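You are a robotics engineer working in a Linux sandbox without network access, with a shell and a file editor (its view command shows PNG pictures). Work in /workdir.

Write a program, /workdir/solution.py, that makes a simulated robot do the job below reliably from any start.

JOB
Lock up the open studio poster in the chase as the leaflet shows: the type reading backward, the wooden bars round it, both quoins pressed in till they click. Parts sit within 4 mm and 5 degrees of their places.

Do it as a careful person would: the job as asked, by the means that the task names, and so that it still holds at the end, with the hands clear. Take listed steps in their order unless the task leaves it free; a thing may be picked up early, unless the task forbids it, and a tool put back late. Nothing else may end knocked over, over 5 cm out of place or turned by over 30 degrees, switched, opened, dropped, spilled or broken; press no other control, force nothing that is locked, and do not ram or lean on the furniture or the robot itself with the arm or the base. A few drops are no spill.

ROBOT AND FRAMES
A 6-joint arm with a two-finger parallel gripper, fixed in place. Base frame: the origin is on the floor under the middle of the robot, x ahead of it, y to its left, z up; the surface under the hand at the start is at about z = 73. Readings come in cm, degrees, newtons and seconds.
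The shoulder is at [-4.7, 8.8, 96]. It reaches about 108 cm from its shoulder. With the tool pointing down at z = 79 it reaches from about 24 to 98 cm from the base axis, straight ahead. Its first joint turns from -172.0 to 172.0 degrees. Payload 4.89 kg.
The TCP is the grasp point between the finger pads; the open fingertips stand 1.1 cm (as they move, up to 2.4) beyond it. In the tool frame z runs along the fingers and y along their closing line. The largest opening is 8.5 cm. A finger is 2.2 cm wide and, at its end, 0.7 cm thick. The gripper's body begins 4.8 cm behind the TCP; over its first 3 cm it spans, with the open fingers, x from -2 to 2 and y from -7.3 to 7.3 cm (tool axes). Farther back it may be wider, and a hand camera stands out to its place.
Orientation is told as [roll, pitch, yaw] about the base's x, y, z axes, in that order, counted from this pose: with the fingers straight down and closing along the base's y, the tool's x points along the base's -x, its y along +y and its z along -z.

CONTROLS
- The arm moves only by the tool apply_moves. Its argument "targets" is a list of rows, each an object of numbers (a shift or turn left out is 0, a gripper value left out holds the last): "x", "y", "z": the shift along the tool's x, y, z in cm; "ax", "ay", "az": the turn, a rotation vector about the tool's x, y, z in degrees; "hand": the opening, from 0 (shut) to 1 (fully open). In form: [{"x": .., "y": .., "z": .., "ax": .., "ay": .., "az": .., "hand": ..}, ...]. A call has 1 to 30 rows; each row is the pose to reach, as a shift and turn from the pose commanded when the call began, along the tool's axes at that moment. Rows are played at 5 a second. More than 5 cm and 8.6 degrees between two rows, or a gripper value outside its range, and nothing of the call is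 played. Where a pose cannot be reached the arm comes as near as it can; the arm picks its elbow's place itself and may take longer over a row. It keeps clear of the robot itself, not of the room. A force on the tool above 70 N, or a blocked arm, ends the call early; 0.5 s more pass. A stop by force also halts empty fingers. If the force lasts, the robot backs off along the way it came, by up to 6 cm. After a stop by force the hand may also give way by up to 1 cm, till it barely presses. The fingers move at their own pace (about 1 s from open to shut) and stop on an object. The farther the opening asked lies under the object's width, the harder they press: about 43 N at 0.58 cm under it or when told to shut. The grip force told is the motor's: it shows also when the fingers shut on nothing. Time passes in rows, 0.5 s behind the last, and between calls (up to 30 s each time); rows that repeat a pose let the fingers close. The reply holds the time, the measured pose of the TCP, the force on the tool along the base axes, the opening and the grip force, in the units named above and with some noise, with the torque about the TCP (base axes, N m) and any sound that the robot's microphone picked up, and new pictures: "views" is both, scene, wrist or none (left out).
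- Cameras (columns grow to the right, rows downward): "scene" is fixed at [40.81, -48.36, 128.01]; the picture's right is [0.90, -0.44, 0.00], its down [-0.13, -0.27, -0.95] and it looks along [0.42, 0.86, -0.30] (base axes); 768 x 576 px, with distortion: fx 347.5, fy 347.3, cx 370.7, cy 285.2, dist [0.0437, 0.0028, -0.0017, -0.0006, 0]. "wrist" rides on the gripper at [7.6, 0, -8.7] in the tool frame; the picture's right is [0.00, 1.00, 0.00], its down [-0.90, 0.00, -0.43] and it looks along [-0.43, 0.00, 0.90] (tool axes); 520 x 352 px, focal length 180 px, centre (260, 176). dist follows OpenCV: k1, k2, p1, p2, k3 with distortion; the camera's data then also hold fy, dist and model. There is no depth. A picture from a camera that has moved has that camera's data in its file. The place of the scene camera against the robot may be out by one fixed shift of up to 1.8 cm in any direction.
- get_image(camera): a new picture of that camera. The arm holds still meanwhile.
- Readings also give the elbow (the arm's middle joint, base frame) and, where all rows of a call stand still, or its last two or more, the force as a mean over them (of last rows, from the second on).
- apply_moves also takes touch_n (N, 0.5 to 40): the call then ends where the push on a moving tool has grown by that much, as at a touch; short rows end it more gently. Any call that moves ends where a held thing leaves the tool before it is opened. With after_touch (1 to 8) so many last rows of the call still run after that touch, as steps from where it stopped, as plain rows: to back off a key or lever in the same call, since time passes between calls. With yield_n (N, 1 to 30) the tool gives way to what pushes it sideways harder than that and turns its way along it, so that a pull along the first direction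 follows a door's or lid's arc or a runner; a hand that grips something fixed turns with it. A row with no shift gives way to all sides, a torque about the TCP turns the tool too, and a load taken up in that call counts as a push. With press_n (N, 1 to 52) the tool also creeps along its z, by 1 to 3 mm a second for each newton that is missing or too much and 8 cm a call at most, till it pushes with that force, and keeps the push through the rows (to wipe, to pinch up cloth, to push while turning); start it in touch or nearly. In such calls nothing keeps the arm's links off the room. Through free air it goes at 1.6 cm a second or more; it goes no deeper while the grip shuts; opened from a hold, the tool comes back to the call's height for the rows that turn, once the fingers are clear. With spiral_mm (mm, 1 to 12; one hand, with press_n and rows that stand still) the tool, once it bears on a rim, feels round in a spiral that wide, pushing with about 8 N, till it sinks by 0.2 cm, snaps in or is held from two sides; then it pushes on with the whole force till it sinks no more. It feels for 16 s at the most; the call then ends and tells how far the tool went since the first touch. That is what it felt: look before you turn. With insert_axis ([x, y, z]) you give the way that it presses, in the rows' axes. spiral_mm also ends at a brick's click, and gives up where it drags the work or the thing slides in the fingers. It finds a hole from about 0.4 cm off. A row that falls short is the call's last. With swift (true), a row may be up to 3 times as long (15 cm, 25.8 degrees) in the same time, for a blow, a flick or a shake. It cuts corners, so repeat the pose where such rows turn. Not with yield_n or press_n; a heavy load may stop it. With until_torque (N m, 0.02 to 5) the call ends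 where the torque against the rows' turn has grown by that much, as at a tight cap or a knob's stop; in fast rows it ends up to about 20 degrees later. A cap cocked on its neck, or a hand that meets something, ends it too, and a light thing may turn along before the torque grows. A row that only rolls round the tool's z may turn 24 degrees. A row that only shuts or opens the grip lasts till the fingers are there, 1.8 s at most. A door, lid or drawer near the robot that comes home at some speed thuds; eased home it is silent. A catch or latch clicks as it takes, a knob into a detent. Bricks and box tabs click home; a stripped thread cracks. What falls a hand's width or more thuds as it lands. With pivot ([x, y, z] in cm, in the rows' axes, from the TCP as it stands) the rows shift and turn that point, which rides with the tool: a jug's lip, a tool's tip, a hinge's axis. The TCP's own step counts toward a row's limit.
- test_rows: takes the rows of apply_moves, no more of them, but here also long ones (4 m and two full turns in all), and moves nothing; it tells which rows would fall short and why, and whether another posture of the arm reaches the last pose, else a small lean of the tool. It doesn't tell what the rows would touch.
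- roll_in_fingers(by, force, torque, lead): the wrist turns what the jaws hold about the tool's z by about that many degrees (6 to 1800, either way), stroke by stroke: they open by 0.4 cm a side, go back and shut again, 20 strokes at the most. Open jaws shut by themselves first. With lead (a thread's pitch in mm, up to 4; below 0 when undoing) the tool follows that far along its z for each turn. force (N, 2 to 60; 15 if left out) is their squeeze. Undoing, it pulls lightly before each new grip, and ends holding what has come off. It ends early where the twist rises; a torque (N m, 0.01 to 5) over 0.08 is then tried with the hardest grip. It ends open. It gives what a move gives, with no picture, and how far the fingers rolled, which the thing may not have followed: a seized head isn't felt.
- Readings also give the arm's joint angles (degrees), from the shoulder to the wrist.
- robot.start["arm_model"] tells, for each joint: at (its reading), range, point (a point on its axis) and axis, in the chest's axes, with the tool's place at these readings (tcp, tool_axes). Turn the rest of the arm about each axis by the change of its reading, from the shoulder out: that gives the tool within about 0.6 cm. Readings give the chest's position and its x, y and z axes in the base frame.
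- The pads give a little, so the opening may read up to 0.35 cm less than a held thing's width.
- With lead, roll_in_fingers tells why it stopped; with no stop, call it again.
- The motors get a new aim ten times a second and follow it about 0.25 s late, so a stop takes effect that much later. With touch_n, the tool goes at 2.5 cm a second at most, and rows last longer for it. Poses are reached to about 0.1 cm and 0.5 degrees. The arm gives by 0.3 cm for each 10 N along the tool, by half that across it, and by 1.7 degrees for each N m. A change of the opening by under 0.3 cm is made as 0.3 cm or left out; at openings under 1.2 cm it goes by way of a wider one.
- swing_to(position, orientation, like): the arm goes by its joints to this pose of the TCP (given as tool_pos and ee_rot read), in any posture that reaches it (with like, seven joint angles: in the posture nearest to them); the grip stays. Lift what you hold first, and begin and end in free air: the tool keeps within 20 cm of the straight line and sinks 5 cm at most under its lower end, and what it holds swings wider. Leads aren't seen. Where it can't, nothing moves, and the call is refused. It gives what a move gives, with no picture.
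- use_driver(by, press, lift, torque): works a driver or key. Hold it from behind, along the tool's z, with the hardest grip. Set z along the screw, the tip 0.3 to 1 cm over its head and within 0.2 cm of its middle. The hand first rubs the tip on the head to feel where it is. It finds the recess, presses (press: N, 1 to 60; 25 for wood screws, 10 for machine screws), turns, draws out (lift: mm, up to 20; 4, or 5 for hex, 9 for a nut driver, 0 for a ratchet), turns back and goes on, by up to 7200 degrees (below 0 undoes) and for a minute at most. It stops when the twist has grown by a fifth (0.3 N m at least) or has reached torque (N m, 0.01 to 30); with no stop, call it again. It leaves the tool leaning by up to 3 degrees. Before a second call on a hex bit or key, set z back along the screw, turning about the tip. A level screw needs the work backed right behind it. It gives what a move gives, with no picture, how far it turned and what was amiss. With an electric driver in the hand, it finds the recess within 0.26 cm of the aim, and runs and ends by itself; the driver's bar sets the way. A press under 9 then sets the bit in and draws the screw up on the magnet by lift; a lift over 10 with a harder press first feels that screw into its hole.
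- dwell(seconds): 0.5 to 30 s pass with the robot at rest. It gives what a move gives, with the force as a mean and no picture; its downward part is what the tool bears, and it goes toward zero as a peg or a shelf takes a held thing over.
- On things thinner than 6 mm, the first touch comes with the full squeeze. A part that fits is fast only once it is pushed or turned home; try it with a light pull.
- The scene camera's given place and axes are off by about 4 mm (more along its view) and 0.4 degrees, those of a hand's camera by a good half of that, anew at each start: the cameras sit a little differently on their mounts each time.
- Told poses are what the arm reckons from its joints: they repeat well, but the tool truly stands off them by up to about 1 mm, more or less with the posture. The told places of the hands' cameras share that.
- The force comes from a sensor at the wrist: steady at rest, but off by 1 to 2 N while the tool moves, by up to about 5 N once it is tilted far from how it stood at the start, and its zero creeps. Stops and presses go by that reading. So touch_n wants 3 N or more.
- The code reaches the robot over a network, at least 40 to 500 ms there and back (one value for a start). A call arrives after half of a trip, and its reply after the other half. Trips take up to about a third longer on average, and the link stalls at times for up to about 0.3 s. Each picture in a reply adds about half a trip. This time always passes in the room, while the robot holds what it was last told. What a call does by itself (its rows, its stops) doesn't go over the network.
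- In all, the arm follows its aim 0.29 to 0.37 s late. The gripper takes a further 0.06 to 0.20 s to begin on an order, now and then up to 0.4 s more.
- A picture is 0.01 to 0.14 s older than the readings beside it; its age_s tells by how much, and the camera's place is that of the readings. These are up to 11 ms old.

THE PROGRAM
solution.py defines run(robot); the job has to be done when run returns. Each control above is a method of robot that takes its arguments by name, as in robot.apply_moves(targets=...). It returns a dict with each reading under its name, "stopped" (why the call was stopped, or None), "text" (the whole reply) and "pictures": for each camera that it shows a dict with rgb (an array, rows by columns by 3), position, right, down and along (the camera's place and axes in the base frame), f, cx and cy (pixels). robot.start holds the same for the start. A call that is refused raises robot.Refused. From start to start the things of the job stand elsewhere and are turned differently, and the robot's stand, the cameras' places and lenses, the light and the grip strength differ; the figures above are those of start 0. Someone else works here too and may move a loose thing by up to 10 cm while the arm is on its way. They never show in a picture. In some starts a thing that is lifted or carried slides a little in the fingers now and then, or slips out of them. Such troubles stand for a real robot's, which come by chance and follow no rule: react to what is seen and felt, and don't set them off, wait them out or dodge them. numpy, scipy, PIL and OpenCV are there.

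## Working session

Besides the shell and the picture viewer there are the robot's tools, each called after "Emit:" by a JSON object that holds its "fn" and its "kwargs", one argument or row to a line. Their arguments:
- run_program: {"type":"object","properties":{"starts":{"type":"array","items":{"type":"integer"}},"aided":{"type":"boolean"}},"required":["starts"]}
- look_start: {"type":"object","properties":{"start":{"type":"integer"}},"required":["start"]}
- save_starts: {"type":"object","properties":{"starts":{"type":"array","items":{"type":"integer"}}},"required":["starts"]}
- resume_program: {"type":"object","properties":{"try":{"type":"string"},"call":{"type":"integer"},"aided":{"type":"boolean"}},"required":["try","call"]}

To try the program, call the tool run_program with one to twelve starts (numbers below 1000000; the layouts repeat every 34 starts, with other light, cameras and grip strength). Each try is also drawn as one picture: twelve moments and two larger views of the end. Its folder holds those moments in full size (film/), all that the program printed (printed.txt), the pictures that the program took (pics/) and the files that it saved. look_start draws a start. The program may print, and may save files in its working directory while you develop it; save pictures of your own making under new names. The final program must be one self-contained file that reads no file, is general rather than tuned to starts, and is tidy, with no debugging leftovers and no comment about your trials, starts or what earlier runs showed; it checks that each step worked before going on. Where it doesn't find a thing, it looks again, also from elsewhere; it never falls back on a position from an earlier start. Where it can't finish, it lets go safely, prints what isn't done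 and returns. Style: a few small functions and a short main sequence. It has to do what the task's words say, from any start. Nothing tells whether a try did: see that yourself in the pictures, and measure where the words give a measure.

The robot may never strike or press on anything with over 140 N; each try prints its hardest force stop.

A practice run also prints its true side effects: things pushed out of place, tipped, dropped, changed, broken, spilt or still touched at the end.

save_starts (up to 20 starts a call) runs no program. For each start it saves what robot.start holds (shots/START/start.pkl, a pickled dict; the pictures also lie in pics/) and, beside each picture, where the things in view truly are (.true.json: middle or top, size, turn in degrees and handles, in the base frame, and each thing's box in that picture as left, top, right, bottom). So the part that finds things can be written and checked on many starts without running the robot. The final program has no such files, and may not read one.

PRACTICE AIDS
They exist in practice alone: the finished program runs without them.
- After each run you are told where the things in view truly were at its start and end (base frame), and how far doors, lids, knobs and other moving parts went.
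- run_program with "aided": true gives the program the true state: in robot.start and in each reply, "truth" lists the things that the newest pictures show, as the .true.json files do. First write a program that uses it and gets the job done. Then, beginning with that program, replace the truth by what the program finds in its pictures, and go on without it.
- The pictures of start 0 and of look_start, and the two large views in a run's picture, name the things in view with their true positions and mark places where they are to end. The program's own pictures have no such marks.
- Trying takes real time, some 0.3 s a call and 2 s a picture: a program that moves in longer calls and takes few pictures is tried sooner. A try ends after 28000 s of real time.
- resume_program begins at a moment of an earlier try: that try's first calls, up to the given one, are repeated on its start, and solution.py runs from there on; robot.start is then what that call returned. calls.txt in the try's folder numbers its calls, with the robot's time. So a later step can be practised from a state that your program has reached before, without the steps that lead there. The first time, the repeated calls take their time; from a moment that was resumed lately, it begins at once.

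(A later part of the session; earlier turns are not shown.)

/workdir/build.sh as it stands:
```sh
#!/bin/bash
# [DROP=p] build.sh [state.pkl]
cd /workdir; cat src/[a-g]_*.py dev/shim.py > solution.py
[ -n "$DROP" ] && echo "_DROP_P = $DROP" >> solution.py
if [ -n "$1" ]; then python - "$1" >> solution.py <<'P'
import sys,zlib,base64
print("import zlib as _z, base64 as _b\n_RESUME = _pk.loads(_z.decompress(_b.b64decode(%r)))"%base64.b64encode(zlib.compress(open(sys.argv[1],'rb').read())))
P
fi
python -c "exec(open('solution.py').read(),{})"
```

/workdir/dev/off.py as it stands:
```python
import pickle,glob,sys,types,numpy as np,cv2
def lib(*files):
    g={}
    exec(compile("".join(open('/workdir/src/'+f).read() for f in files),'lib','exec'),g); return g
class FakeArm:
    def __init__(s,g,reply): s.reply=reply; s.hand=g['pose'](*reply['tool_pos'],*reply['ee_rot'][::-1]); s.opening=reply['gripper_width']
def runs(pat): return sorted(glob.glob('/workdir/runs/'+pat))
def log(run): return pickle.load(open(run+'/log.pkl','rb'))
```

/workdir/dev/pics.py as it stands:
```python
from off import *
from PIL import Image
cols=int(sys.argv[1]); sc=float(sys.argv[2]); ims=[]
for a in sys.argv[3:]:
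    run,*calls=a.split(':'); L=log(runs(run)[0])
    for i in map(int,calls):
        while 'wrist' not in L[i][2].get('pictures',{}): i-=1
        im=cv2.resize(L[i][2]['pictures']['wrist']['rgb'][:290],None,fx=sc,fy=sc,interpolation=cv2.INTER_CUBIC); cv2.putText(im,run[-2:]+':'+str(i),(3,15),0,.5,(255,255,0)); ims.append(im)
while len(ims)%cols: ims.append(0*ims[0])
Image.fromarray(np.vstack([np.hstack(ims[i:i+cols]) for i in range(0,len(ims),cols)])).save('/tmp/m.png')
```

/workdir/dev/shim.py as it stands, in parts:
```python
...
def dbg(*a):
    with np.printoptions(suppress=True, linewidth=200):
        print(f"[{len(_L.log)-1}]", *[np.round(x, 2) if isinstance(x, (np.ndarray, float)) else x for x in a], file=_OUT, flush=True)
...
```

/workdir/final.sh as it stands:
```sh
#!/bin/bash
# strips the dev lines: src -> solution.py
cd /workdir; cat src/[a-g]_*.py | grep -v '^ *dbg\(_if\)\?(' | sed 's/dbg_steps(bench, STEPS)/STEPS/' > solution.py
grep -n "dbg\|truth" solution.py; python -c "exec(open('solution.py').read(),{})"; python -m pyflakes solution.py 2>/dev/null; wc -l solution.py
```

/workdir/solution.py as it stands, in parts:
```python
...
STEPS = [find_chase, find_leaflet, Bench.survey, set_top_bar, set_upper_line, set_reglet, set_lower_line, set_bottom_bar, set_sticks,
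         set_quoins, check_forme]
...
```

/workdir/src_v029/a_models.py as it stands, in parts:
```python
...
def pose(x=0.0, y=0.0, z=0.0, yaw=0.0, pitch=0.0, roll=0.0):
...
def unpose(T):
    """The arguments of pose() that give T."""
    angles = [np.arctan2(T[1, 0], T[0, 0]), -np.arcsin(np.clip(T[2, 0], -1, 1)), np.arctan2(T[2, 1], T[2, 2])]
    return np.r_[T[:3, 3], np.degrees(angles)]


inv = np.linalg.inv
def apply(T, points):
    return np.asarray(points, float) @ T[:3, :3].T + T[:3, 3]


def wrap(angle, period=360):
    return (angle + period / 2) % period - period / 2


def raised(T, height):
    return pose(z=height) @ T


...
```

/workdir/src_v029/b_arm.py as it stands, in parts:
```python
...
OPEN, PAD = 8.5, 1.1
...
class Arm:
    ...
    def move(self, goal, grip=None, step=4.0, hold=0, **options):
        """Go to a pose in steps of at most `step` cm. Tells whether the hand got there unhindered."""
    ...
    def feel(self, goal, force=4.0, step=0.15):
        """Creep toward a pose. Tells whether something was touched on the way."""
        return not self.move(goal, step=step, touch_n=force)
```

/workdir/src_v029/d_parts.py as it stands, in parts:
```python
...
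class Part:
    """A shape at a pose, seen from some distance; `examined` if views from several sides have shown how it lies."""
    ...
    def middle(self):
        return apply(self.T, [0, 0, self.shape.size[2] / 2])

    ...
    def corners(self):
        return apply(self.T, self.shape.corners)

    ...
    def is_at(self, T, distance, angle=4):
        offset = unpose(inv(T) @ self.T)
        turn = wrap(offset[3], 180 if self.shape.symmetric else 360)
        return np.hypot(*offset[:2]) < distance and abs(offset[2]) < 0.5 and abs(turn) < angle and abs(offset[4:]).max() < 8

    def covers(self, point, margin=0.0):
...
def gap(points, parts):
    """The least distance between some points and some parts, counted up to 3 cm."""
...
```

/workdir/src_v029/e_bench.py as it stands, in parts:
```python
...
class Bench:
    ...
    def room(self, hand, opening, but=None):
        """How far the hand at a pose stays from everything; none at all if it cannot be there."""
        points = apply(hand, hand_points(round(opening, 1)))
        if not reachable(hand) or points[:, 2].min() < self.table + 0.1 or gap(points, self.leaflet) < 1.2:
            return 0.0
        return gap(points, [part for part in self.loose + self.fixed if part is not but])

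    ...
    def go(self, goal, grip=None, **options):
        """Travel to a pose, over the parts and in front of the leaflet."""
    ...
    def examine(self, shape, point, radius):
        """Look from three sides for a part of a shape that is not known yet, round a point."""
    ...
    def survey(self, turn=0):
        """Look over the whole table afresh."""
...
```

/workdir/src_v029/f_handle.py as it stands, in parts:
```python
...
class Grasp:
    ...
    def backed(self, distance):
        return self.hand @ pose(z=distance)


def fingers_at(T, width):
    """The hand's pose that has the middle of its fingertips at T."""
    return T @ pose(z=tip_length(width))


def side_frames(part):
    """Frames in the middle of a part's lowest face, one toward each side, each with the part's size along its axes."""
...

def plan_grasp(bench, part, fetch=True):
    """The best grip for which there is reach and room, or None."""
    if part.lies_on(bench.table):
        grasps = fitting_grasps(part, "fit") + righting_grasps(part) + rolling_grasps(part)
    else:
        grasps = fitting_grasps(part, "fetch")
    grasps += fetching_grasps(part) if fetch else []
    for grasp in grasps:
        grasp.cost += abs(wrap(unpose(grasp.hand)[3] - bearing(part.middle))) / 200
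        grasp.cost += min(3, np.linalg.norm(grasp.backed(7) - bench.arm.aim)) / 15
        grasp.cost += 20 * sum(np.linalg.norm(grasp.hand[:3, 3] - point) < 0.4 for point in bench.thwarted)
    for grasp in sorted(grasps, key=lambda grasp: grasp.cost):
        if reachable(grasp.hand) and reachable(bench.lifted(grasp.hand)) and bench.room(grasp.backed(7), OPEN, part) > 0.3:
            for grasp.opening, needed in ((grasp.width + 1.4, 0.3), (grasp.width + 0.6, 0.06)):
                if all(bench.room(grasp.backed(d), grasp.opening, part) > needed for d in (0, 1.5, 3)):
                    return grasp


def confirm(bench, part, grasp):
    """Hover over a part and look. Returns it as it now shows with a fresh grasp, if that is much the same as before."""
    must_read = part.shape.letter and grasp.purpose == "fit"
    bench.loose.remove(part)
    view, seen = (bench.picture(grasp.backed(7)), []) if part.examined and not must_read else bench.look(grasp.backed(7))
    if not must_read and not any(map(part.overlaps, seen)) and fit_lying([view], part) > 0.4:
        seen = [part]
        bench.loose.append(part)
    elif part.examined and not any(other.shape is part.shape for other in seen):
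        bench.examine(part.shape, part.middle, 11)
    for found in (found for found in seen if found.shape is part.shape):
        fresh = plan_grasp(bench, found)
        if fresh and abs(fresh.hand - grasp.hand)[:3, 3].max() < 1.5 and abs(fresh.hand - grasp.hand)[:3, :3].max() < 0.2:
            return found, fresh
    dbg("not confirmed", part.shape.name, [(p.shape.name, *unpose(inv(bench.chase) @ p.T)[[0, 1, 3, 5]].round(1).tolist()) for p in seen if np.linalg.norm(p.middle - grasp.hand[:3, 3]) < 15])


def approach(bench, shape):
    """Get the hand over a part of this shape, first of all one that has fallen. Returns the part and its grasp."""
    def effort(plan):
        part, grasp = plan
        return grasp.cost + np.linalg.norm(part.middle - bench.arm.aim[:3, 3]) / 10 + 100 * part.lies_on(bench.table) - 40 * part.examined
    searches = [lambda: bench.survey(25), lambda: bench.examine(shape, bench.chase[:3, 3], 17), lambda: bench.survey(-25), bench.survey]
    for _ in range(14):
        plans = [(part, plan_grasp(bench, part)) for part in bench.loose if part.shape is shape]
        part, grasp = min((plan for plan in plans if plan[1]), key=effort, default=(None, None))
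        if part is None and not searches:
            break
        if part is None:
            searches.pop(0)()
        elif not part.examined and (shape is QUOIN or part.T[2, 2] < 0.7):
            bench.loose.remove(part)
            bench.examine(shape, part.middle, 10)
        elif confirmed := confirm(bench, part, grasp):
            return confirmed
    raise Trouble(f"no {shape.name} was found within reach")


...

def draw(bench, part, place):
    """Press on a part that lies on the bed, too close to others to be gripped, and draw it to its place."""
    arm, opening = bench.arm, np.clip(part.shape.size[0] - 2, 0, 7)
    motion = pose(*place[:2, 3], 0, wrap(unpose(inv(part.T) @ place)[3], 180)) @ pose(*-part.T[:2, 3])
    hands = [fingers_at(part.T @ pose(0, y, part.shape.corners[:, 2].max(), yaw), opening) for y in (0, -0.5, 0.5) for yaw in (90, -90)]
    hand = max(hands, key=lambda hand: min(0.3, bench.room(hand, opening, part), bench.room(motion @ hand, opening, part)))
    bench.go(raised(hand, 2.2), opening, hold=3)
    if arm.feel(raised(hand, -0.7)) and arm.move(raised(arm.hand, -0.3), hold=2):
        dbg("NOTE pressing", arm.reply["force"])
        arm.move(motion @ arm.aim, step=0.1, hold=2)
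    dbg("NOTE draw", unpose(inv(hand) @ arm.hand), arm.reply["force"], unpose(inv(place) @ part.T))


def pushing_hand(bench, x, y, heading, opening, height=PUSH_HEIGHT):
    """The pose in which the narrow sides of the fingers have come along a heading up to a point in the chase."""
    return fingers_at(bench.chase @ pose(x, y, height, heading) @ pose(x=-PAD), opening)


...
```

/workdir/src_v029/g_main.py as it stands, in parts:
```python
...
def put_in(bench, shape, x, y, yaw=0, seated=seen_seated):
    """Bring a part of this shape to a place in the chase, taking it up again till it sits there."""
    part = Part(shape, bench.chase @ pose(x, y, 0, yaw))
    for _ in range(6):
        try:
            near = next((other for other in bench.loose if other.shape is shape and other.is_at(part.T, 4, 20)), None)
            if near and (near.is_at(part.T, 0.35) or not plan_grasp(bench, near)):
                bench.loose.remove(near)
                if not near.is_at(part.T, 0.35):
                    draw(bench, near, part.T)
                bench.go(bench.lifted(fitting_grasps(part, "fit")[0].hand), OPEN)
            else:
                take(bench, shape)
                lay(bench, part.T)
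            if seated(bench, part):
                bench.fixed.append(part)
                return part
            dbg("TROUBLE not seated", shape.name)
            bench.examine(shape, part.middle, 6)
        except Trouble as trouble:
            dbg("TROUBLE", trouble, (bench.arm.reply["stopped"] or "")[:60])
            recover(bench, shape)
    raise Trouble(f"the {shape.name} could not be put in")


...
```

Emit:
{"fn": "run_program", "kwargs": {
  "starts": [106,107,108,109,110,111,112,113,114,115]
}}

```text
start 106: the program ran to its end; ended at 1156 s after 467 calls; force stops 0; side effects: none; picture: runs/030_start106/film.png
truly, at the start (base frame, cm): long furniture bar middle [70.6, 56.9, 73.8], turned 127.0 degrees; star type block middle [53.5, 74.5, 74.2], turned 21.0 degrees; letter o type block middle [30.3, 69.2, 74.2], turned -29.0 degrees; letter p type block middle [25.3, 76.5, 74.2], turned -10.0 degrees; letter e type block middle [48.7, 82.8, 74.2], turned 114.0 degrees; letter n type block middle [36.5, 86.4, 74.2], turned 112.0 degrees; star type block middle [40.8, 77.2, 74.2], turned 50.0 degrees; thin reglet middle [81.1, 41.3, 73.8], turned -150.0 degrees; letter s type block middle [36.6, 64.4, 74.2], turned -121.0 degrees; letter t type block middle [33.3, 53.6, 74.2], turned 130.0 degrees; letter u type block middle [26.1, 59.4, 74.2], turned 144.0 degrees; letter d type block middle [33.2, 95.1, 74.2], turned 134.0 degrees; letter i type block middle [50.6, 35.3, 74.2], turned 92.0 degrees; letter o type block middle [61.1, 69.5, 74.2], turned 38.0 degrees; long furniture bar middle [84.1, 32.8, 73.8], turned 46.0 degrees; side stick middle [85.3, 13.1, 73.8], turned 59.0 degrees
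truly, at the end (base frame, cm): long furniture bar middle [52.8, 45.2, 74.4], turned 135.0 degrees; star type block middle [53.4, 58.3, 74.8], turned -45.0 degrees; letter o type block middle [49.4, 53.5, 74.8], turned -45.0 degrees; letter p type block middle [60.8, 50.9, 74.8], turned -45.0 degrees; letter e type block middle [58.7, 53.0, 74.8], turned -45.0 degrees; letter n type block middle [56.1, 55.7, 74.8], turned -45.0 degrees; star type block middle [66.0, 45.7, 74.8], turned -45.0 degrees; thin reglet middle [57.5, 49.9, 74.4], turned 135.0 degrees; letter s type block middle [61.5, 41.5, 74.8], turned 135.0 degrees; letter t type block middle [59.0, 44.0, 74.8], turned -45.0 degrees; letter u type block middle [56.4, 46.6, 74.8], turned -45.0 degrees; letter d type block middle [53.6, 49.4, 74.8], turned -45.0 degrees; letter i type block middle [51.5, 51.4, 74.8], turned -45.0 degrees; letter o type block middle [63.4, 48.3, 74.8], turned -45.0 degrees; long furniture bar middle [62.2, 54.5, 74.4], turned -45.0 degrees; side stick middle [48.9, 57.1, 74.4], turned 45.0 degrees
The forme is locked up.
cpu 37

start 107: the program ran to its end; ended at 1049 s after 403 calls; force stops 0; side effects: none; picture: runs/030_start107/film.png
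truly, at the start (base frame, cm): long furniture bar middle [66.8, 33.2, 73.8], turned 56.0 degrees; star type block middle [18.1, 60.7, 74.2], turned 74.0 degrees; letter o type block middle [33.4, 52.3, 74.2], turned 123.0 degrees; letter p type block middle [35.0, 82.1, 74.2], turned 150.0 degrees; letter e type block middle [35.8, 61.4, 74.2], turned 127.0 degrees; letter n type block middle [17.8, 86.4, 74.2], turned -159.0 degrees; star type block middle [13.4, 66.2, 74.2], turned -56.0 degrees; thin reglet middle [64.1, 52.4, 73.8], turned -47.0 degrees; letter s type block middle [29.8, 68.5, 74.2], turned 129.0 degrees; letter t type block middle [41.4, 74.8, 74.2], turned -153.0 degrees; letter u type block middle [40.1, 38.2, 74.2], turned -55.0 degrees; letter d type block middle [26.3, 56.5, 74.2], turned 61.0 degrees; letter i type block middle [48.5, 67.7, 74.2], turned 118.0 degrees; letter o type block middle [7.9, 73.8, 74.2], turned 81.0 degrees; long furniture bar middle [81.8, 31.1, 73.8], turned -129.0 degrees; side stick middle [75.9, 49.0, 73.8], turned -48.0 degrees
truly, at the end (base frame, cm): long furniture bar middle [49.3, 41.7, 74.4], turned -45.0 degrees; star type block middle [49.9, 54.8, 74.8], turned -45.0 degrees; letter o type block middle [59.9, 44.8, 74.8], turned -45.0 degrees; letter p type block middle [57.3, 47.4, 74.8], turned -45.0 degrees; letter e type block middle [55.2, 49.5, 74.8], turned -45.0 degrees; letter n type block middle [52.5, 52.1, 74.8], turned 135.0 degrees; star type block middle [62.4, 42.2, 74.8], turned 135.0 degrees; thin reglet middle [54.0, 46.3, 74.4], turned -45.0 degrees; letter s type block middle [57.9, 38.0, 74.8], turned -45.0 degrees; letter t type block middle [55.4, 40.5, 74.8], turned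 -45.0 degrees; letter u type block middle [52.8, 43.1, 74.8], turned -45.0 degrees; letter d type block middle [50.1, 45.8, 74.8], turned -45.0 degrees; letter i type block middle [48.0, 47.9, 74.8], turned -45.0 degrees; letter o type block middle [45.9, 50.0, 74.8], turned 135.0 degrees; long furniture bar middle [58.6, 51.0, 74.4], turned 135.0 degrees; side stick middle [45.4, 53.6, 74.4], turned 45.0 degrees
The forme is locked up.
cpu 32

start 108: the program ran to its end; ended at 1086 s after 494 calls; force stops 0; side effects: none; picture: runs/030_start108/film.png
truly, at the start (base frame, cm): long furniture bar middle [70.5, 41.7, 73.8], turned 41.0 degrees; star type block middle [34.8, 76.3, 74.2], turned -90.0 degrees; letter o type block middle [28.8, 61.9, 74.2], turned 101.0 degrees; letter p type block middle [19.0, 68.0, 74.2], turned 88.0 degrees; letter e type block middle [30.0, 47.3, 74.2], turned 116.0 degrees; letter n type block middle [52.5, 69.1, 74.2], turned 9.0 degrees; star type block middle [16.9, 59.9, 74.2], turned -128.0 degrees; thin reglet middle [46.8, 32.9, 73.8], turned -42.0 degrees; letter s type block middle [40.0, 87.0, 74.2], turned 105.0 degrees; letter t type block middle [24.9, 81.6, 74.2], turned -160.0 degrees; letter u type block middle [69.6, 54.3, 74.2], turned -29.0 degrees; letter d type block middle [24.4, 52.9, 74.2], turned -80.0 degrees; letter i type block middle [42.1, 68.4, 74.2], turned 44.0 degrees; letter o type block middle [48.5, 82.9, 74.2], turned 56.0 degrees; long furniture bar middle [76.6, 37.6, 73.8], turned 37.0 degrees; side stick middle [79.9, 31.3, 73.8], turned -121.0 degrees
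truly, at the end (base frame, cm): long furniture bar middle [45.8, 45.2, 74.4], turned -45.0 degrees; star type block middle [46.3, 58.3, 74.8], turned 135.0 degrees; letter o type block middle [56.4, 48.3, 74.8], turned -45.0 degrees; letter p type block middle [53.7, 50.9, 74.8], turned -45.0 degrees; letter e type block middle [51.6, 53.0, 74.8], turned -45.0 degrees; letter n type block middle [49.0, 55.7, 74.8], turned -45.0 degrees; star type block middle [58.9, 45.8, 74.8], turned 135.0 degrees; thin reglet middle [50.4, 49.9, 74.4], turned -45.0 degrees; letter s type block middle [54.4, 41.5, 74.8], turned 135.0 degrees; letter t type block middle [51.9, 44.0, 74.8], turned -45.0 degrees; letter u type block middle [49.3, 46.6, 74.8], turned -45.0 degrees; letter d type block middle [46.5, 49.4, 74.8], turned -45.0 degrees; letter i type block middle [44.5, 51.4, 74.8], turned -45.0 degrees; letter o type block middle [42.4, 53.5, 74.8], turned 135.0 degrees; long furniture bar middle [55.1, 54.5, 74.4], turned -45.0 degrees; side stick middle [41.8, 57.1, 74.4], turned 45.0 degrees
The forme is locked up.
cpu 40

start 109: the program ran to its end; ended at 1123 s after 418 calls; force stops 0; side effects: none; picture: runs/030_start109/film.png
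truly, at the start (base frame, cm): long furniture bar middle [66.6, 32.0, 73.8], turned 36.0 degrees; star type block middle [24.6, 87.6, 74.2], turned 99.0 degrees; letter o type block middle [19.9, 74.1, 74.2], turned 31.0 degrees; letter p type block middle [13.2, 61.4, 74.2], turned 64.0 degrees; letter e type block middle [42.1, 35.3, 74.2], turned 134.0 degrees; letter n type block middle [37.6, 63.1, 74.2], turned 145.0 degrees; star type block middle [19.7, 54.1, 74.2], turned -66.0 degrees; thin reglet middle [82.8, 31.9, 73.8], turned -134.0 degrees; letter s type block middle [44.7, 78.4, 74.2], turned -19.0 degrees; letter t type block middle [14.5, 69.5, 74.2], turned 16.0 degrees; letter u type block middle [49.7, 72.6, 74.2], turned -28.0 degrees; letter d type block middle [32.6, 74.3, 74.2], turned -86.0 degrees; letter i type block middle [33.5, 56.8, 74.2], turned -131.0 degrees; letter o type block middle [22.5, 61.4, 74.2], turned 35.0 degrees; long furniture bar middle [85.2, 9.8, 73.8], turned 59.0 degrees; side stick middle [82.9, 23.6, 73.8], turned 46.0 degrees
truly, at the end (base frame, cm): long furniture bar middle [49.2, 41.3, 74.8], turned 135.0 degrees; star type block middle [62.7, 42.0, 74.8], turned -45.0 degrees; letter o type block middle [46.1, 49.8, 74.8], turned -45.0 degrees; letter p type block middle [57.5, 47.2, 74.8], turned -45.0 degrees; letter e type block middle [55.4, 49.3, 74.8], turned -45.0 degrees; letter n type block middle [52.7, 51.9, 74.8], turned 135.0 degrees; star type block middle [50.1, 54.6, 74.8], turned 135.0 degrees; thin reglet middle [54.2, 46.1, 74.4], turned 135.0 degrees; letter s type block middle [58.2, 37.7, 74.8], turned -45.0 degrees; letter t type block middle [55.6, 40.2, 74.8], turned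 -45.0 degrees; letter u type block middle [53.0, 42.8, 74.8], turned -45.0 degrees; letter d type block middle [50.3, 45.6, 74.8], turned -45.0 degrees; letter i type block middle [48.2, 47.7, 74.8], turned 134.0 degrees; letter o type block middle [60.1, 44.6, 74.8], turned -45.0 degrees; long furniture bar middle [58.8, 50.8, 74.4], turned 135.0 degrees; side stick middle [82.9, 23.6, 73.8], turned 46.0 degrees
Stopped: the furniture bar could not be put in. Not done: set bottom bar, set sticks, set quoins, check forme
cpu 98

start 110: the program ran to its end; ended at 968 s after 465 calls; force stops 0; side effects: none; picture: runs/030_start110/film.png
truly, at the start (base frame, cm): long furniture bar middle [70.4, 26.6, 73.8], turned 47.0 degrees; star type block middle [58.7, 79.5, 74.2], turned -77.0 degrees; letter o type block middle [38.3, 51.3, 74.2], turned 157.0 degrees; letter p type block middle [15.4, 73.9, 74.2], turned 52.0 degrees; letter e type block middle [29.7, 51.0, 74.2], turned -134.0 degrees; letter n type block middle [48.8, 88.2, 74.2], turned -39.0 degrees; star type block middle [46.6, 79.6, 74.2], turned -82.0 degrees; thin reglet middle [82.7, 31.8, 73.8], turned 40.0 degrees; letter s type block middle [26.7, 62.9, 74.2], turned -149.0 degrees; letter t type block middle [41.8, 67.7, 74.2], turned -20.0 degrees; letter u type block middle [53.9, 65.1, 74.2], turned 38.0 degrees; letter d type block middle [28.9, 83.5, 74.2], turned 36.0 degrees; letter i type block middle [36.8, 76.0, 74.2], turned -67.0 degrees; letter o type block middle [32.0, 92.2, 74.2], turned 43.0 degrees; long furniture bar middle [83.6, 26.0, 73.8], turned 46.0 degrees; side stick middle [85.1, 21.4, 73.8], turned 46.0 degrees
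truly, at the end (base frame, cm): long furniture bar middle [56.4, 41.7, 74.4], turned -45.0 degrees; star type block middle [69.5, 42.2, 74.8], turned 135.0 degrees; letter o type block middle [66.9, 44.8, 74.8], turned 135.0 degrees; letter p type block middle [64.3, 47.4, 74.8], turned -45.0 degrees; letter e type block middle [62.2, 49.5, 74.8], turned -45.0 degrees; letter n type block middle [59.6, 52.1, 74.8], turned 135.0 degrees; star type block middle [56.9, 54.8, 74.8], turned 135.0 degrees; thin reglet middle [61.0, 46.3, 74.4], turned -45.0 degrees; letter s type block middle [65.0, 38.0, 74.8], turned 135.0 degrees; letter t type block middle [62.5, 40.4, 74.8], turned -45.0 degrees; letter u type block middle [59.9, 43.1, 74.8], turned -45.0 degrees; letter d type block middle [57.2, 45.8, 74.8], turned -45.0 degrees; letter i type block middle [55.1, 47.9, 74.8], turned 135.0 degrees; letter o type block middle [53.0, 50.0, 74.8], turned 135.0 degrees; long furniture bar middle [65.7, 51.0, 74.4], turned -45.0 degrees; side stick middle [52.4, 53.6, 74.4], turned 45.0 degrees
The forme is locked up.
cpu 34

start 111: the program ran to its end; ended at 1205 s after 469 calls; force stops 0; side effects: none; picture: runs/030_start111/film.png
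truly, at the start (base frame, cm): long furniture bar middle [72.1, 30.2, 73.8], turned 40.0 degrees; star type block middle [45.4, 85.4, 74.2], turned -170.0 degrees; letter o type block middle [30.2, 54.0, 74.2], turned 120.0 degrees; letter p type block middle [50.2, 90.6, 74.2], turned -35.0 degrees; letter e type block middle [46.2, 37.8, 74.2], turned -119.0 degrees; letter n type block middle [36.9, 77.4, 74.2], turned 70.0 degrees; star type block middle [49.6, 74.8, 74.2], turned -22.0 degrees; thin reglet middle [72.4, 54.6, 73.8], turned 147.0 degrees; letter s type block middle [38.1, 51.5, 74.2], turned 134.0 degrees; letter t type block middle [29.3, 68.7, 74.2], turned 75.0 degrees; letter u type block middle [39.3, 43.2, 74.2], turned -161.0 degrees; letter d type block middle [35.1, 61.1, 74.2], turned 38.0 degrees; letter i type block middle [17.6, 66.3, 74.2], turned 51.0 degrees; letter o type block middle [24.8, 82.2, 74.2], turned -169.0 degrees; long furniture bar middle [86.7, 33.7, 73.8], turned 42.0 degrees; side stick middle [94.7, 9.0, 73.8], turned -160.0 degrees
truly, at the end (base frame, cm): long furniture bar middle [65.9, 50.8, 74.4], turned -45.0 degrees; star type block middle [69.5, 41.8, 74.8], turned -45.0 degrees; letter o type block middle [67.0, 44.4, 74.8], turned -45.0 degrees; letter p type block middle [64.4, 47.0, 74.8], turned -45.0 degrees; letter e type block middle [62.3, 49.1, 74.8], turned -45.0 degrees; letter n type block middle [59.6, 51.7, 74.8], turned -45.0 degrees; star type block middle [57.0, 54.4, 74.8], turned -45.0 degrees; thin reglet middle [69.9, 52.5, 73.8], turned 135.0 degrees; letter s type block middle [38.1, 51.5, 74.2], turned 134.0 degrees; letter t type block middle [29.3, 68.7, 74.2], turned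 75.0 degrees; letter u type block middle [39.3, 43.2, 74.2], turned -161.0 degrees; letter d type block middle [35.1, 61.1, 74.2], turned 38.0 degrees; letter i type block middle [17.6, 66.3, 74.2], turned 51.0 degrees; letter o type block middle [24.8, 82.2, 74.2], turned -169.0 degrees; long furniture bar middle [86.7, 33.7, 73.8], turned 42.0 degrees; side stick middle [94.7, 9.0, 73.8], turned -160.0 degrees
Stopped: the reglet could not be put in. Not done: set reglet, set lower line, set bottom bar, set sticks, set quoins, check forme
cpu 128

start 112: the program ran to its end; ended at 1177 s after 438 calls; force stops 0; side effects: none; picture: runs/030_start112/film.png
truly, at the start (base frame, cm): long furniture bar middle [65.2, 56.7, 73.8], turned -56.0 degrees; star type block middle [37.4, 76.7, 74.2], turned 54.0 degrees; letter o type block middle [44.4, 71.0, 74.2], turned 110.0 degrees; letter p type block middle [37.0, 85.7, 74.2], turned -142.0 degrees; letter e type block middle [45.9, 28.0, 74.2], turned 109.0 degrees; letter n type block middle [16.7, 69.1, 74.2], turned 38.0 degrees; star type block middle [26.2, 56.2, 74.2], turned 55.0 degrees; thin reglet middle [70.8, 37.4, 73.8], turned -136.0 degrees; letter s type block middle [27.1, 93.6, 74.2], turned 111.0 degrees; letter t type block middle [15.5, 82.7, 74.2], turned 57.0 degrees; letter u type block middle [53.8, 67.3, 74.2], turned -158.0 degrees; letter d type block middle [31.9, 64.3, 74.2], turned 24.0 degrees; letter i type block middle [6.0, 78.3, 74.2], turned -166.0 degrees; letter o type block middle [28.9, 47.9, 74.2], turned -45.0 degrees; long furniture bar middle [74.4, 31.6, 73.8], turned 45.0 degrees; side stick middle [68.0, 16.3, 73.8], turned 41.0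 degrees
truly, at the end (base frame, cm): long furniture bar middle [45.8, 45.2, 74.4], turned 135.0 degrees; star type block middle [46.3, 58.3, 74.8], turned -45.0 degrees; letter o type block middle [56.4, 48.3, 74.8], turned -45.0 degrees; letter p type block middle [53.8, 50.9, 74.8], turned -45.0 degrees; letter e type block middle [51.6, 53.0, 74.8], turned -45.0 degrees; letter n type block middle [49.0, 55.6, 74.8], turned -45.0 degrees; star type block middle [58.9, 45.7, 74.8], turned -45.0 degrees; thin reglet middle [50.4, 49.9, 74.4], turned 135.0 degrees; letter s type block middle [54.4, 41.5, 74.8], turned 135.0 degrees; letter t type block middle [51.9, 44.0, 74.8], turned -45.0 degrees; letter u type block middle [49.3, 46.6, 74.8], turned -45.0 degrees; letter d type block middle [46.5, 49.4, 74.8], turned -45.0 degrees; letter i type block middle [44.5, 51.4, 74.8], turned 135.0 degrees; letter o type block middle [42.4, 53.5, 74.8], turned 135.0 degrees; long furniture bar middle [55.1, 54.5, 74.4], turned -45.0 degrees; side stick middle [41.8, 57.1, 74.4], turned 45.0 degrees
The forme is locked up.
cpu 35

start 113: the program ran to its end; ended at 1037 s after 448 calls; force stops 0; side effects: none; picture: runs/030_start113/film.png
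truly, at the start (base frame, cm): long furniture bar middle [72.3, 32.0, 73.8], turned 56.0 degrees; star type block middle [24.8, 56.8, 74.2], turned -78.0 degrees; letter o type block middle [42.2, 58.8, 74.2], turned 74.0 degrees; letter p type block middle [49.7, 65.4, 74.2], turned -74.0 degrees; letter e type block middle [45.7, 36.2, 74.2], turned 50.0 degrees; letter n type block middle [59.4, 76.2, 74.2], turned 152.0 degrees; star type block middle [33.4, 53.2, 74.2], turned 156.0 degrees; thin reglet middle [86.0, 4.4, 73.8], turned 120.0 degrees; letter s type block middle [60.3, 88.5, 74.2], turned -83.0 degrees; letter t type block middle [33.8, 90.3, 74.2], turned 150.0 degrees; letter u type block middle [29.6, 73.2, 74.2], turned -21.0 degrees; letter d type block middle [40.0, 69.0, 74.2], turned 82.0 degrees; letter i type block middle [19.5, 70.7, 74.2], turned -9.0 degrees; letter o type block middle [23.9, 65.8, 74.2], turned 49.0 degrees; long furniture bar middle [86.7, 24.6, 73.8], turned 44.0 degrees; side stick middle [77.8, 24.0, 73.8], turned -130.0 degrees
truly, at the end (base frame, cm): long furniture bar middle [56.4, 41.7, 74.4], turned -45.0 degrees; star type block middle [69.5, 42.2, 74.8], turned 135.0 degrees; letter o type block middle [67.0, 44.8, 74.8], turned -45.0 degrees; letter p type block middle [64.4, 47.4, 74.8], turned -45.0 degrees; letter e type block middle [62.2, 49.5, 74.8], turned -45.0 degrees; letter n type block middle [59.6, 52.1, 74.8], turned -45.0 degrees; star type block middle [56.9, 54.8, 74.8], turned 135.0 degrees; thin reglet middle [61.0, 46.3, 74.4], turned 135.0 degrees; letter s type block middle [65.0, 38.0, 74.8], turned -45.0 degrees; letter t type block middle [62.5, 40.4, 74.8], turned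 -45.0 degrees; letter u type block middle [59.9, 43.1, 74.8], turned -45.0 degrees; letter d type block middle [57.1, 45.8, 74.8], turned -45.0 degrees; letter i type block middle [55.1, 47.9, 74.8], turned -45.0 degrees; letter o type block middle [53.0, 50.0, 74.8], turned -45.0 degrees; long furniture bar middle [65.7, 51.0, 74.4], turned -45.0 degrees; side stick middle [52.4, 53.6, 74.4], turned -135.0 degrees
The forme is locked up.
cpu 34

start 114: the program ran to its end; ended at 1014 s after 446 calls; force stops 0; side effects: none; picture: runs/030_start114/film.png
truly, at the start (base frame, cm): long furniture bar middle [70.8, 22.8, 73.8], turned 48.0 degrees; star type block middle [39.6, 43.4, 74.2], turned 44.0 degrees; letter o type block middle [45.2, 52.1, 74.2], turned 173.0 degrees; letter p type block middle [51.1, 78.5, 74.2], turned 89.0 degrees; letter e type block middle [32.7, 72.7, 74.2], turned 47.0 degrees; letter n type block middle [70.1, 53.7, 74.2], turned -57.0 degrees; star type block middle [47.9, 66.3, 74.2], turned 150.0 degrees; thin reglet middle [90.0, 37.2, 73.8], turned 41.0 degrees; letter s type block middle [43.8, 29.0, 74.2], turned 8.0 degrees; letter t type block middle [25.2, 50.4, 74.2], turned -40.0 degrees; letter u type block middle [23.9, 58.8, 74.2], turned 131.0 degrees; letter d type block middle [50.8, 59.4, 74.2], turned 120.0 degrees; letter i type block middle [33.6, 52.8, 74.2], turned -29.0 degrees; letter o type block middle [24.4, 75.6, 74.2], turned -102.0 degrees; long furniture bar middle [87.7, 20.3, 73.8], turned 52.0 degrees; side stick middle [81.1, -0.4, 73.8], turned -86.0 degrees
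truly, at the end (base frame, cm): long furniture bar middle [56.3, 34.6, 74.4], turned -45.0 degrees; star type block middle [56.9, 47.8, 74.8], turned -45.0 degrees; letter o type block middle [67.0, 37.7, 74.8], turned 135.0 degrees; letter p type block middle [64.3, 40.3, 74.8], turned -45.0 degrees; letter e type block middle [62.2, 42.4, 74.8], turned -45.0 degrees; letter n type block middle [59.6, 45.1, 74.8], turned -45.0 degrees; star type block middle [69.5, 35.2, 74.8], turned 135.0 degrees; thin reglet middle [61.0, 39.3, 74.4], turned -45.0 degrees; letter s type block middle [65.0, 30.9, 74.8], turned -45.0 degrees; letter t type block middle [62.5, 33.4, 74.8], turned -45.0 degrees; letter u type block middle [59.9, 36.0, 74.8], turned -45.0 degrees; letter d type block middle [57.1, 38.8, 74.8], turned -45.0 degrees; letter i type block middle [55.1, 40.8, 74.8], turned -45.0 degrees; letter o type block middle [53.0, 42.9, 74.8], turned 135.0 degrees; long furniture bar middle [65.7, 43.9, 74.4], turned -45.0 degrees; side stick middle [52.4, 46.6, 74.4], turned 45.0 degrees
The forme is locked up.
cpu 37

start 115: the program ran to its end; ended at 1272 s after 490 calls; force stops 0; side effects: none; picture: runs/030_start115/film.png
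truly, at the start (base frame, cm): long furniture bar middle [59.7, 54.4, 73.8], turned 123.0 degrees; star type block middle [13.1, 69.3, 74.2], turned 110.0 degrees; letter o type block middle [20.2, 54.7, 74.2], turned -32.0 degrees; letter p type block middle [17.1, 89.9, 74.2], turned 73.0 degrees; letter e type block middle [34.8, 81.2, 74.2], turned 102.0 degrees; letter n type block middle [37.5, 66.0, 74.2], turned -54.0 degrees; star type block middle [5.4, 75.6, 74.2], turned 27.0 degrees; thin reglet middle [55.2, 30.7, 73.8], turned 48.0 degrees; letter s type block middle [43.5, 71.5, 74.2], turned -15.0 degrees; letter t type block middle [27.4, 60.2, 74.2], turned -143.0 degrees; letter u type block middle [27.1, 41.8, 74.2], turned 104.0 degrees; letter d type block middle [27.2, 90.5, 74.2], turned 70.0 degrees; letter i type block middle [10.4, 58.7, 74.2], turned 20.0 degrees; letter o type block middle [14.6, 81.1, 74.2], turned -99.0 degrees; long furniture bar middle [61.8, 31.3, 73.8], turned 45.0 degrees; side stick middle [87.7, 21.7, 73.8], turned 85.0 degrees
truly, at the end (base frame, cm): long furniture bar middle [42.2, 41.7, 74.4], turned -45.0 degrees; star type block middle [42.8, 54.8, 74.8], turned -45.0 degrees; letter o type block middle [52.8, 44.8, 74.8], turned 135.0 degrees; letter p type block middle [50.2, 47.4, 74.8], turned -45.0 degrees; letter e type block middle [48.1, 49.5, 74.8], turned -45.0 degrees; letter n type block middle [45.5, 52.1, 74.8], turned 135.0 degrees; star type block middle [55.4, 42.2, 74.8], turned -45.0 degrees; thin reglet middle [46.9, 46.3, 74.4], turned -45.0 degrees; letter s type block middle [50.8, 38.0, 74.8], turned -45.0 degrees; letter t type block middle [48.4, 40.5, 74.8], turned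 -45.0 degrees; letter u type block middle [45.7, 43.1, 74.8], turned -45.0 degrees; letter d type block middle [43.0, 45.8, 74.8], turned -45.0 degrees; letter i type block middle [40.9, 47.9, 74.8], turned -45.0 degrees; letter o type block middle [38.8, 50.0, 74.8], turned 135.0 degrees; long furniture bar middle [51.5, 51.0, 74.4], turned -45.0 degrees; side stick middle [54.3, 37.7, 74.4], turned 45.0 degrees
The forme is locked up.
cpu 34
```

```bash
cd /workdir; grep -c "NOTE drop" runs/030*/dbg.txt | awk -F: '{s+=$2} END {print s" drops"}'; sed -n '/STEP 7/,$p' runs/030_start109/dbg.txt | grep -v "fits\|push " | cut -c1-150 | head -30; echo; sed -n '/STEP 5/,$p' runs/030_start111/dbg.txt | grep -v "fits\|push " | cut -c1-150 | head -40
```

```text
28 drops
[256] STEP 7 set_bottom_bar
[257] grab furniture bar fit [18.92 -0.32  2.82 80.93 -0.    0.  ] 
[262] NOTE drop furniture bar [ 8.6 -3.4  3.3 36.5]
[262] TROUBLE induced drop 
[267] examine furniture bar [[10.2, -2.9, 2.3, 43.4, 0.0, 0.0]] 
[268] grab furniture bar fetch [10.16 -2.9   5.72 43.44  0.    0.  ] 
[272] aside [-25.     3.     2.94  -0.    -0.     0.  ]
[279] grab furniture bar fit [-24.92   3.05   2.82 179.99  -0.     0.  ] 
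[284] TROUBLE the arm was held up on its way stopped in row 25: the held thing left the tool; the command
[289] examine furniture bar [[0.0, -5.9, 0.3, -0.3, -0.4, 19.3]] 
[297] survey 5 ['fur', 'quo', 'quo', 'sid', 'sid']
[300] examine furniture bar [] None
[308] survey 5 ['fur', 'quo', 'quo', 'sid', 'sid']
[316] survey 5 ['fur', 'quo', 'quo', 'sid', 'sid']
[316] TROUBLE no furniture bar was found within reach 
[321] examine furniture bar [] None
[329] survey 5 ['fur', 'quo', 'quo', 'sid', 'sid']
[332] examine furniture bar [] None
[340] survey 5 ['fur', 'quo', 'quo', 'sid', 'sid']
[348] survey 5 ['fur', 'quo', 'quo', 'sid', 'sid']
[348] TROUBLE no furniture bar was found within reach 
[353] examine furniture bar [] None
[361] survey 5 ['fur', 'quo', 'quo', 'sid', 'sid']
[364] examine furniture bar [] None
[372] survey 5 ['fur', 'quo', 'quo', 'sid', 'sid']
[380] survey 5 ['fur', 'quo', 'quo', 'sid', 'sid']
[380] TROUBLE no furniture bar was found within reach 
[385] examine furniture bar [] None
[393] survey 5 ['fur', 'quo', 'quo', 'sid', 'sid']
[396] examine furniture bar [] None

[235] STEP 5 set_reglet
[236] grab reglet fit [ 2.04 14.75  2.43 11.56 -0.    0.  ] 
[241] NOTE drop reglet [   1.1    7.1    3.3 -174. ]
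[241] TROUBLE induced drop 
[246] examine reglet [[1.9, 10.2, 0.0, 0.9, -0.0, -90.0]] 
[251] NOTE roll [ 0.05 -0.04  0.14] [0.7, -1.3, 1.9]
[252] NOTE roll [0.03 0.04 0.02] [0.3, -2.1, 1.1]
[253] NOTE roll [ 0.03  0.03 -0.05] [-0.3, -1.8, -0.6]
[254] NOTE roll [ 0.    0.02 -0.02] [-0.9, -1.5, -0.1]
[258] examine reglet [[1.8, 10.1, 0.0, 0.8, -0.0, -90.0]] 
[263] NOTE roll [0.06 0.03 0.17] [-0.4, -1.8, 3.5]
[264] NOTE roll [-0.03  0.02  0.03] [-0.7, -1.2, 1.1]
[265] NOTE roll [-0.04 -0.02 -0.09] [-0.8, -2.1, -0.3]
[266] NOTE roll [-0.02 -0.03 -0.06] [-0.6, -1.8, -0.8]
[270] examine reglet [[1.7, 11.7, 0.0, 0.8, -0.0, 90.0]] 
[275] NOTE roll [-0.01 -0.02  0.15] [-0.5, -1.7, 2.3]
[276] NOTE roll [0.01 0.03 0.02] [-0.3, -1.2, 1.3]
[277] NOTE roll [-0.03  0.05 -0.07] [-0.4, -2.3, -0.7]
[278] NOTE roll [ 0.    0.01 -0.05] [-0.5, -2.3, -0.3]
[282] examine reglet [[1.7, 10.0, 0.0, 0.8, -0.0, -90.0]] 
[287] NOTE roll [0.02 0.03 0.14] [-1.0, -1.7, 3.6]
[288] NOTE roll [-0.03  0.02  0.01] [-0.9, -0.8, 1.0]
[289] NOTE roll [ 0.01 -0.02 -0.04] [-0.2, -2.3, -0.9]
[290] NOTE roll [-0.01 -0.05 -0.08] [-0.7, -2.1, -0.5]
[294] examine reglet [[1.8, 11.5, 0.0, -179.7, 0.0, -90.0]] 
[299] NOTE roll [-0.02 -0.01  0.16] [-0.8, -2.5, 3.2]
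[300] NOTE roll [ 0.06 -0.02  0.11] [-0.3, -1.5, 2.4]
[301] NOTE roll [ 0.05 -0.02  0.06] [0.2, -1.6, 1.4]
[302] NOTE roll [-0.02 -0.03 -0.11] [-0.2, -2.3, -0.5]
[306] examine reglet [[1.8, 11.5, -0.6, -179.8, -0.0, -0.0]] 
[307] not confirmed reglet [('reglet', 1.8, 11.5, -180.0, -0.0)]
[308] not confirmed reglet [('reglet', 1.8, 11.4, -180.0, -0.0)]
[316] survey 12 ['D', 'I', 'O', 'S', 'T', 'U', 'fur', 'quo', 'quo', 'reg', 'sid', 'sid']
[319] examine reglet [] None
[327] survey 12 ['D', 'I', 'O', 'S', 'T', 'U', 'fur', 'quo', 'quo', 'reg', 'sid', 'sid']
[335] survey 12 ['D', 'I', 'O', 'S', 'T', 'U', 'fur', 'quo', 'quo', 'reg', 'sid', 'sid']
[335] TROUBLE no reglet was found within reach 
[340] examine reglet [] None
[348] survey 12 ['D', 'I', 'O', 'S', 'T', 'U', 'fur', 'quo', 'quo', 'reg', 'sid', 'sid']
[351] examine reglet [] None
```

```bash
cd /workdir; python dev/pics.py 2 1.2 030_start109:288:289 030_start111:306:307
```

```text
(no output)
```

View /tmp/m.png

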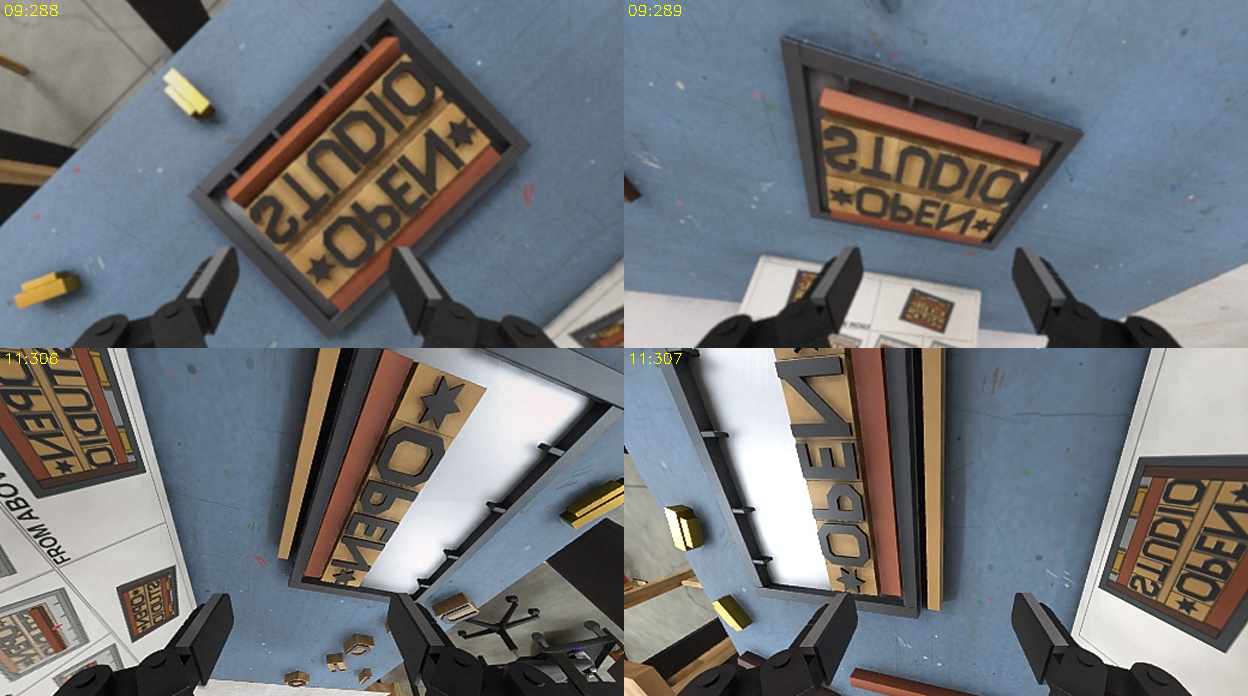

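```bash
cd /workdir; python - <<'E'
def sub(f,a,b):
    s=open(f).read(); assert s.count(a)==1,(f,a,s.count(a)); open(f,'w').write(s.replace(a,b))
F='src/f_handle.py'
s=open(F).read(); i=s.index('def draw(bench'); j=s.index('def pushing_hand'); open(F,'w').write(s[:i]+s[j:])
sub(F,'def confirm(bench','''def draw(bench, part, motion):
    """Press on a part with the fingertips and slide it on what it lies on."""
    arm, hands = bench.arm, []
    for (frame, (length, _, _)), y in itertools.product(side_frames(part), (0, -0.5, 0.5)):
        top, opening = pose(*part.middle[:2], part.corners[:, 2].max(), unpose(frame)[3]), np.clip(length - 2, 0, 7)
        hand = fingers_at(top @ pose(y=y, yaw=90), opening)
        hands.append((min(0.3, bench.room(hand, opening, part), bench.room(motion @ hand, opening, part)), -abs(y), opening, hand))
    *_, opening, hand = max(hands, key=lambda choice: choice[:3])
    bench.loose.remove(part)
    bench.go(raised(hand, 2.2), opening, hold=3)
    if arm.feel(raised(hand, -1.1)) and arm.move(raised(arm.hand, -0.3), hold=2):
        dbg("NOTE pressing", arm.reply["force"])
        arm.move(motion @ arm.aim, step=0.15, hold=2)
    dbg("NOTE draw", unpose(inv(hand) @ arm.hand), arm.reply["force"], unpose(motion))


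def draw_clear(bench, shape):
    """Slide a part of this shape that lies too close to others to the nearest spot where it can be gripped."""
    for part, distance, heading in itertools.product(bench.loose, (2, 4, 6), np.radians(range(0, 360, 30))):
        others = [other for other in bench.loose + bench.fixed + bench.leaflet if other is not part]
        way = [pose(d * np.cos(heading), d * np.sin(heading)) for d in np.linspace(1, distance, 6)]
        if (part.shape is shape and all(gap(apply(raised(step, 0.3), part.points), others) > 0.2 for step in way)
                and plan_grasp(bench, Part(shape, way[-1] @ part.T), but=part)):
            draw(bench, part, way[-1])
            return bench.examine(shape, part.middle, 10)


def confirm(bench''')
sub(F,'''def plan_grasp(bench, part, fetch=True):
    """The best grip for which there is reach and room, or None."""
''','''def plan_grasp(bench, part, fetch=True, but=None):
    """The best grip for which there is reach and room, or None."""
    but = but or part
''')
sub(F,'bench.room(grasp.backed(7), OPEN, part) > 0.3','bench.room(grasp.backed(7), OPEN, but) > 0.3')
sub(F,'bench.room(grasp.backed(d), grasp.opening, part) > needed','bench.room(grasp.backed(d), grasp.opening, but) > needed')
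sub(F,'''    searches = [lambda: bench.survey(25), lambda: bench.examine(shape, bench.chase[:3, 3], 17), lambda: bench.survey(-25), bench.survey]
''','''    searches = [lambda: bench.survey(25), lambda: draw_clear(bench, shape), lambda: bench.examine(shape, bench.chase[:3, 3], 17),
                lambda: bench.survey(-25), bench.survey]
''')
sub('src/g_main.py','''                bench.loose.remove(near)
                if not near.is_at(part.T, 0.35):
                    draw(bench, near, part.T)
''','''                if near.is_at(part.T, 0.35):
                    bench.loose.remove(near)
                else:
                    draw(bench, near, pose(*part.middle[:2], 0, wrap(unpose(inv(near.T) @ part.T)[3], 180)) @ pose(*-near.middle[:2]))
''')
sub('src/d_parts.py','''        return np.hypot(*offset[:2]) < distance and abs(offset[2]) < 0.5 and abs(turn) < angle and abs(offset[4:]).max() < 8
''','''        return max(np.hypot(*offset[:2]), 0.7 * abs(offset[2])) < distance and max(abs(turn), *abs(offset[4:]) / 2) < angle
''')
E
grep -n "is_at" src/*.py | cut -c1-170
```

```text
src/d_parts.py:32:    def is_at(self, T, distance, angle=4):
src/g_main.py:14:    dbg_if(share < 0.5 or not seen.is_at(part.T, 0.22, 2.5), "laid", float(share), unpose(inv(part.T) @ seen.T)[[0, 1, 3]], part.shape.name)
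src/g_main.py:21:    seated = share > 0.4 and seen.is_at(part.T, 0.35)
src/g_main.py:51:            near = next((other for other in bench.loose if other.shape is shape and other.is_at(part.T, 4, 20)), None)
src/g_main.py:52:            if near and (near.is_at(part.T, 0.35) or not plan_grasp(bench, near)):
src/g_main.py:53:                if near.is_at(part.T, 0.35):
src/g_main.py:78:            if share > 0.4 and seen.is_at(part.T, 0.35):
```

```bash
cd /workdir; ./build.sh runs/030_start111/state5.pkl; cat >> solution.py <<'E'
STEPS[:] = STEPS[:6]
E
```

```text
(no output)
```

Emit:
{"fn": "resume_program", "kwargs": {
  "try": "030_start111",
  "call": 306
}}

```text
start 111: the program ran to its end; ended at 800 s after 38 calls; force stops 0; side effects: none; picture: runs/031_start111/film.png
truly, at the start (base frame, cm): long furniture bar middle [72.1, 30.2, 73.8], turned 40.0 degrees; star type block middle [45.4, 85.4, 74.2], turned -170.0 degrees; letter o type block middle [30.2, 54.0, 74.2], turned 120.0 degrees; letter p type block middle [50.2, 90.6, 74.2], turned -35.0 degrees; letter e type block middle [46.2, 37.8, 74.2], turned -119.0 degrees; letter n type block middle [36.9, 77.4, 74.2], turned 70.0 degrees; star type block middle [49.6, 74.8, 74.2], turned -22.0 degrees; thin reglet middle [72.4, 54.6, 73.8], turned 147.0 degrees; letter s type block middle [38.1, 51.5, 74.2], turned 134.0 degrees; letter t type block middle [29.3, 68.7, 74.2], turned 75.0 degrees; letter u type block middle [39.3, 43.2, 74.2], turned -161.0 degrees; letter d type block middle [35.1, 61.1, 74.2], turned 38.0 degrees; letter i type block middle [17.6, 66.3, 74.2], turned 51.0 degrees; letter o type block middle [24.8, 82.2, 74.2], turned -169.0 degrees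; long furniture bar middle [86.7, 33.7, 73.8], turned 42.0 degrees; side stick middle [94.7, 9.0, 73.8], turned -160.0 degrees
truly, at the end (base frame, cm): long furniture bar middle [65.9, 50.8, 74.4], turned -45.0 degrees; star type block middle [69.7, 42.0, 74.8], turned -45.0 degrees; letter o type block middle [67.2, 44.6, 74.8], turned -45.0 degrees; letter p type block middle [64.6, 47.2, 74.8], turned -45.0 degrees; letter e type block middle [62.4, 49.3, 74.8], turned -45.0 degrees; letter n type block middle [59.8, 51.9, 74.8], turned -45.0 degrees; star type block middle [57.1, 54.6, 74.8], turned -45.0 degrees; thin reglet middle [61.3, 46.0, 74.4], turned 135.0 degrees; letter s type block middle [38.1, 51.5, 74.2], turned 134.0 degrees; letter t type block middle [29.3, 68.7, 74.2], turned 75.0 degrees; letter u type block middle [39.3, 43.2, 74.2], turned -161.0 degrees; letter d type block middle [35.1, 61.1, 74.2], turned 38.0 degrees; letter i type block middle [17.6, 66.3, 74.2], turned 51.0 degrees; letter o type block middle [24.8, 82.2, 74.2], turned -169.0 degrees; long furniture bar middle [86.7, 33.7, 73.8], turned 42.0 degrees; side stick middle [94.7, 9.0, 73.8], turned -160.0 degrees
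The forme is locked up.
cpu 16
```

```bash
cd /workdir; grep -v "fits\|push " runs/031*/dbg.txt | cut -c1-170 | head -30; ./build.sh runs/030_start109/state7.pkl; cat >> solution.py <<'E'
STEPS[:] = STEPS[:8]
E
```

```text
[0] STEP 5 set_reglet
[1] not confirmed reglet [('reglet', 1.7, 11.5, -179.8, 0.0)]
[2] not confirmed reglet [('reglet', 1.8, 11.5, -179.9, 0.0)]
[3] not confirmed reglet [('reglet', 1.8, 11.4, -180.0, 0.0)]
[11] survey 12 ['D', 'I', 'O', 'S', 'T', 'U', 'fur', 'quo', 'quo', 'reg', 'sid', 'sid']
[12] not confirmed reglet [('reglet', 1.8, 11.4, 180.0, 0.0)]
[15] NOTE pressing [-1.9, -2.4, 5.1]
[16] NOTE draw [ 1.44 -1.31 -0.02  0.05 -0.    0.1 ] [-3.9, -1.2, 5.0] [2. 0. 0. 0. 0. 0.]
[20] examine reglet [[3.1, 12.9, -0.6, -179.8, -0.0, -0.0]] 
[21] grab reglet fit [ 3.06 12.87  2.43  0.21  0.    0.  ] 
[26] hold 1.0 [ 0.    0.01 -0.08] 1.0 [ 0.01 -0.02 -0.08] 1.2
[28] lay 0.93 False [ 0.05  0.01  0.97  0.07 -0.1   0.  ] [-0.9, -1.0, -0.7]
```

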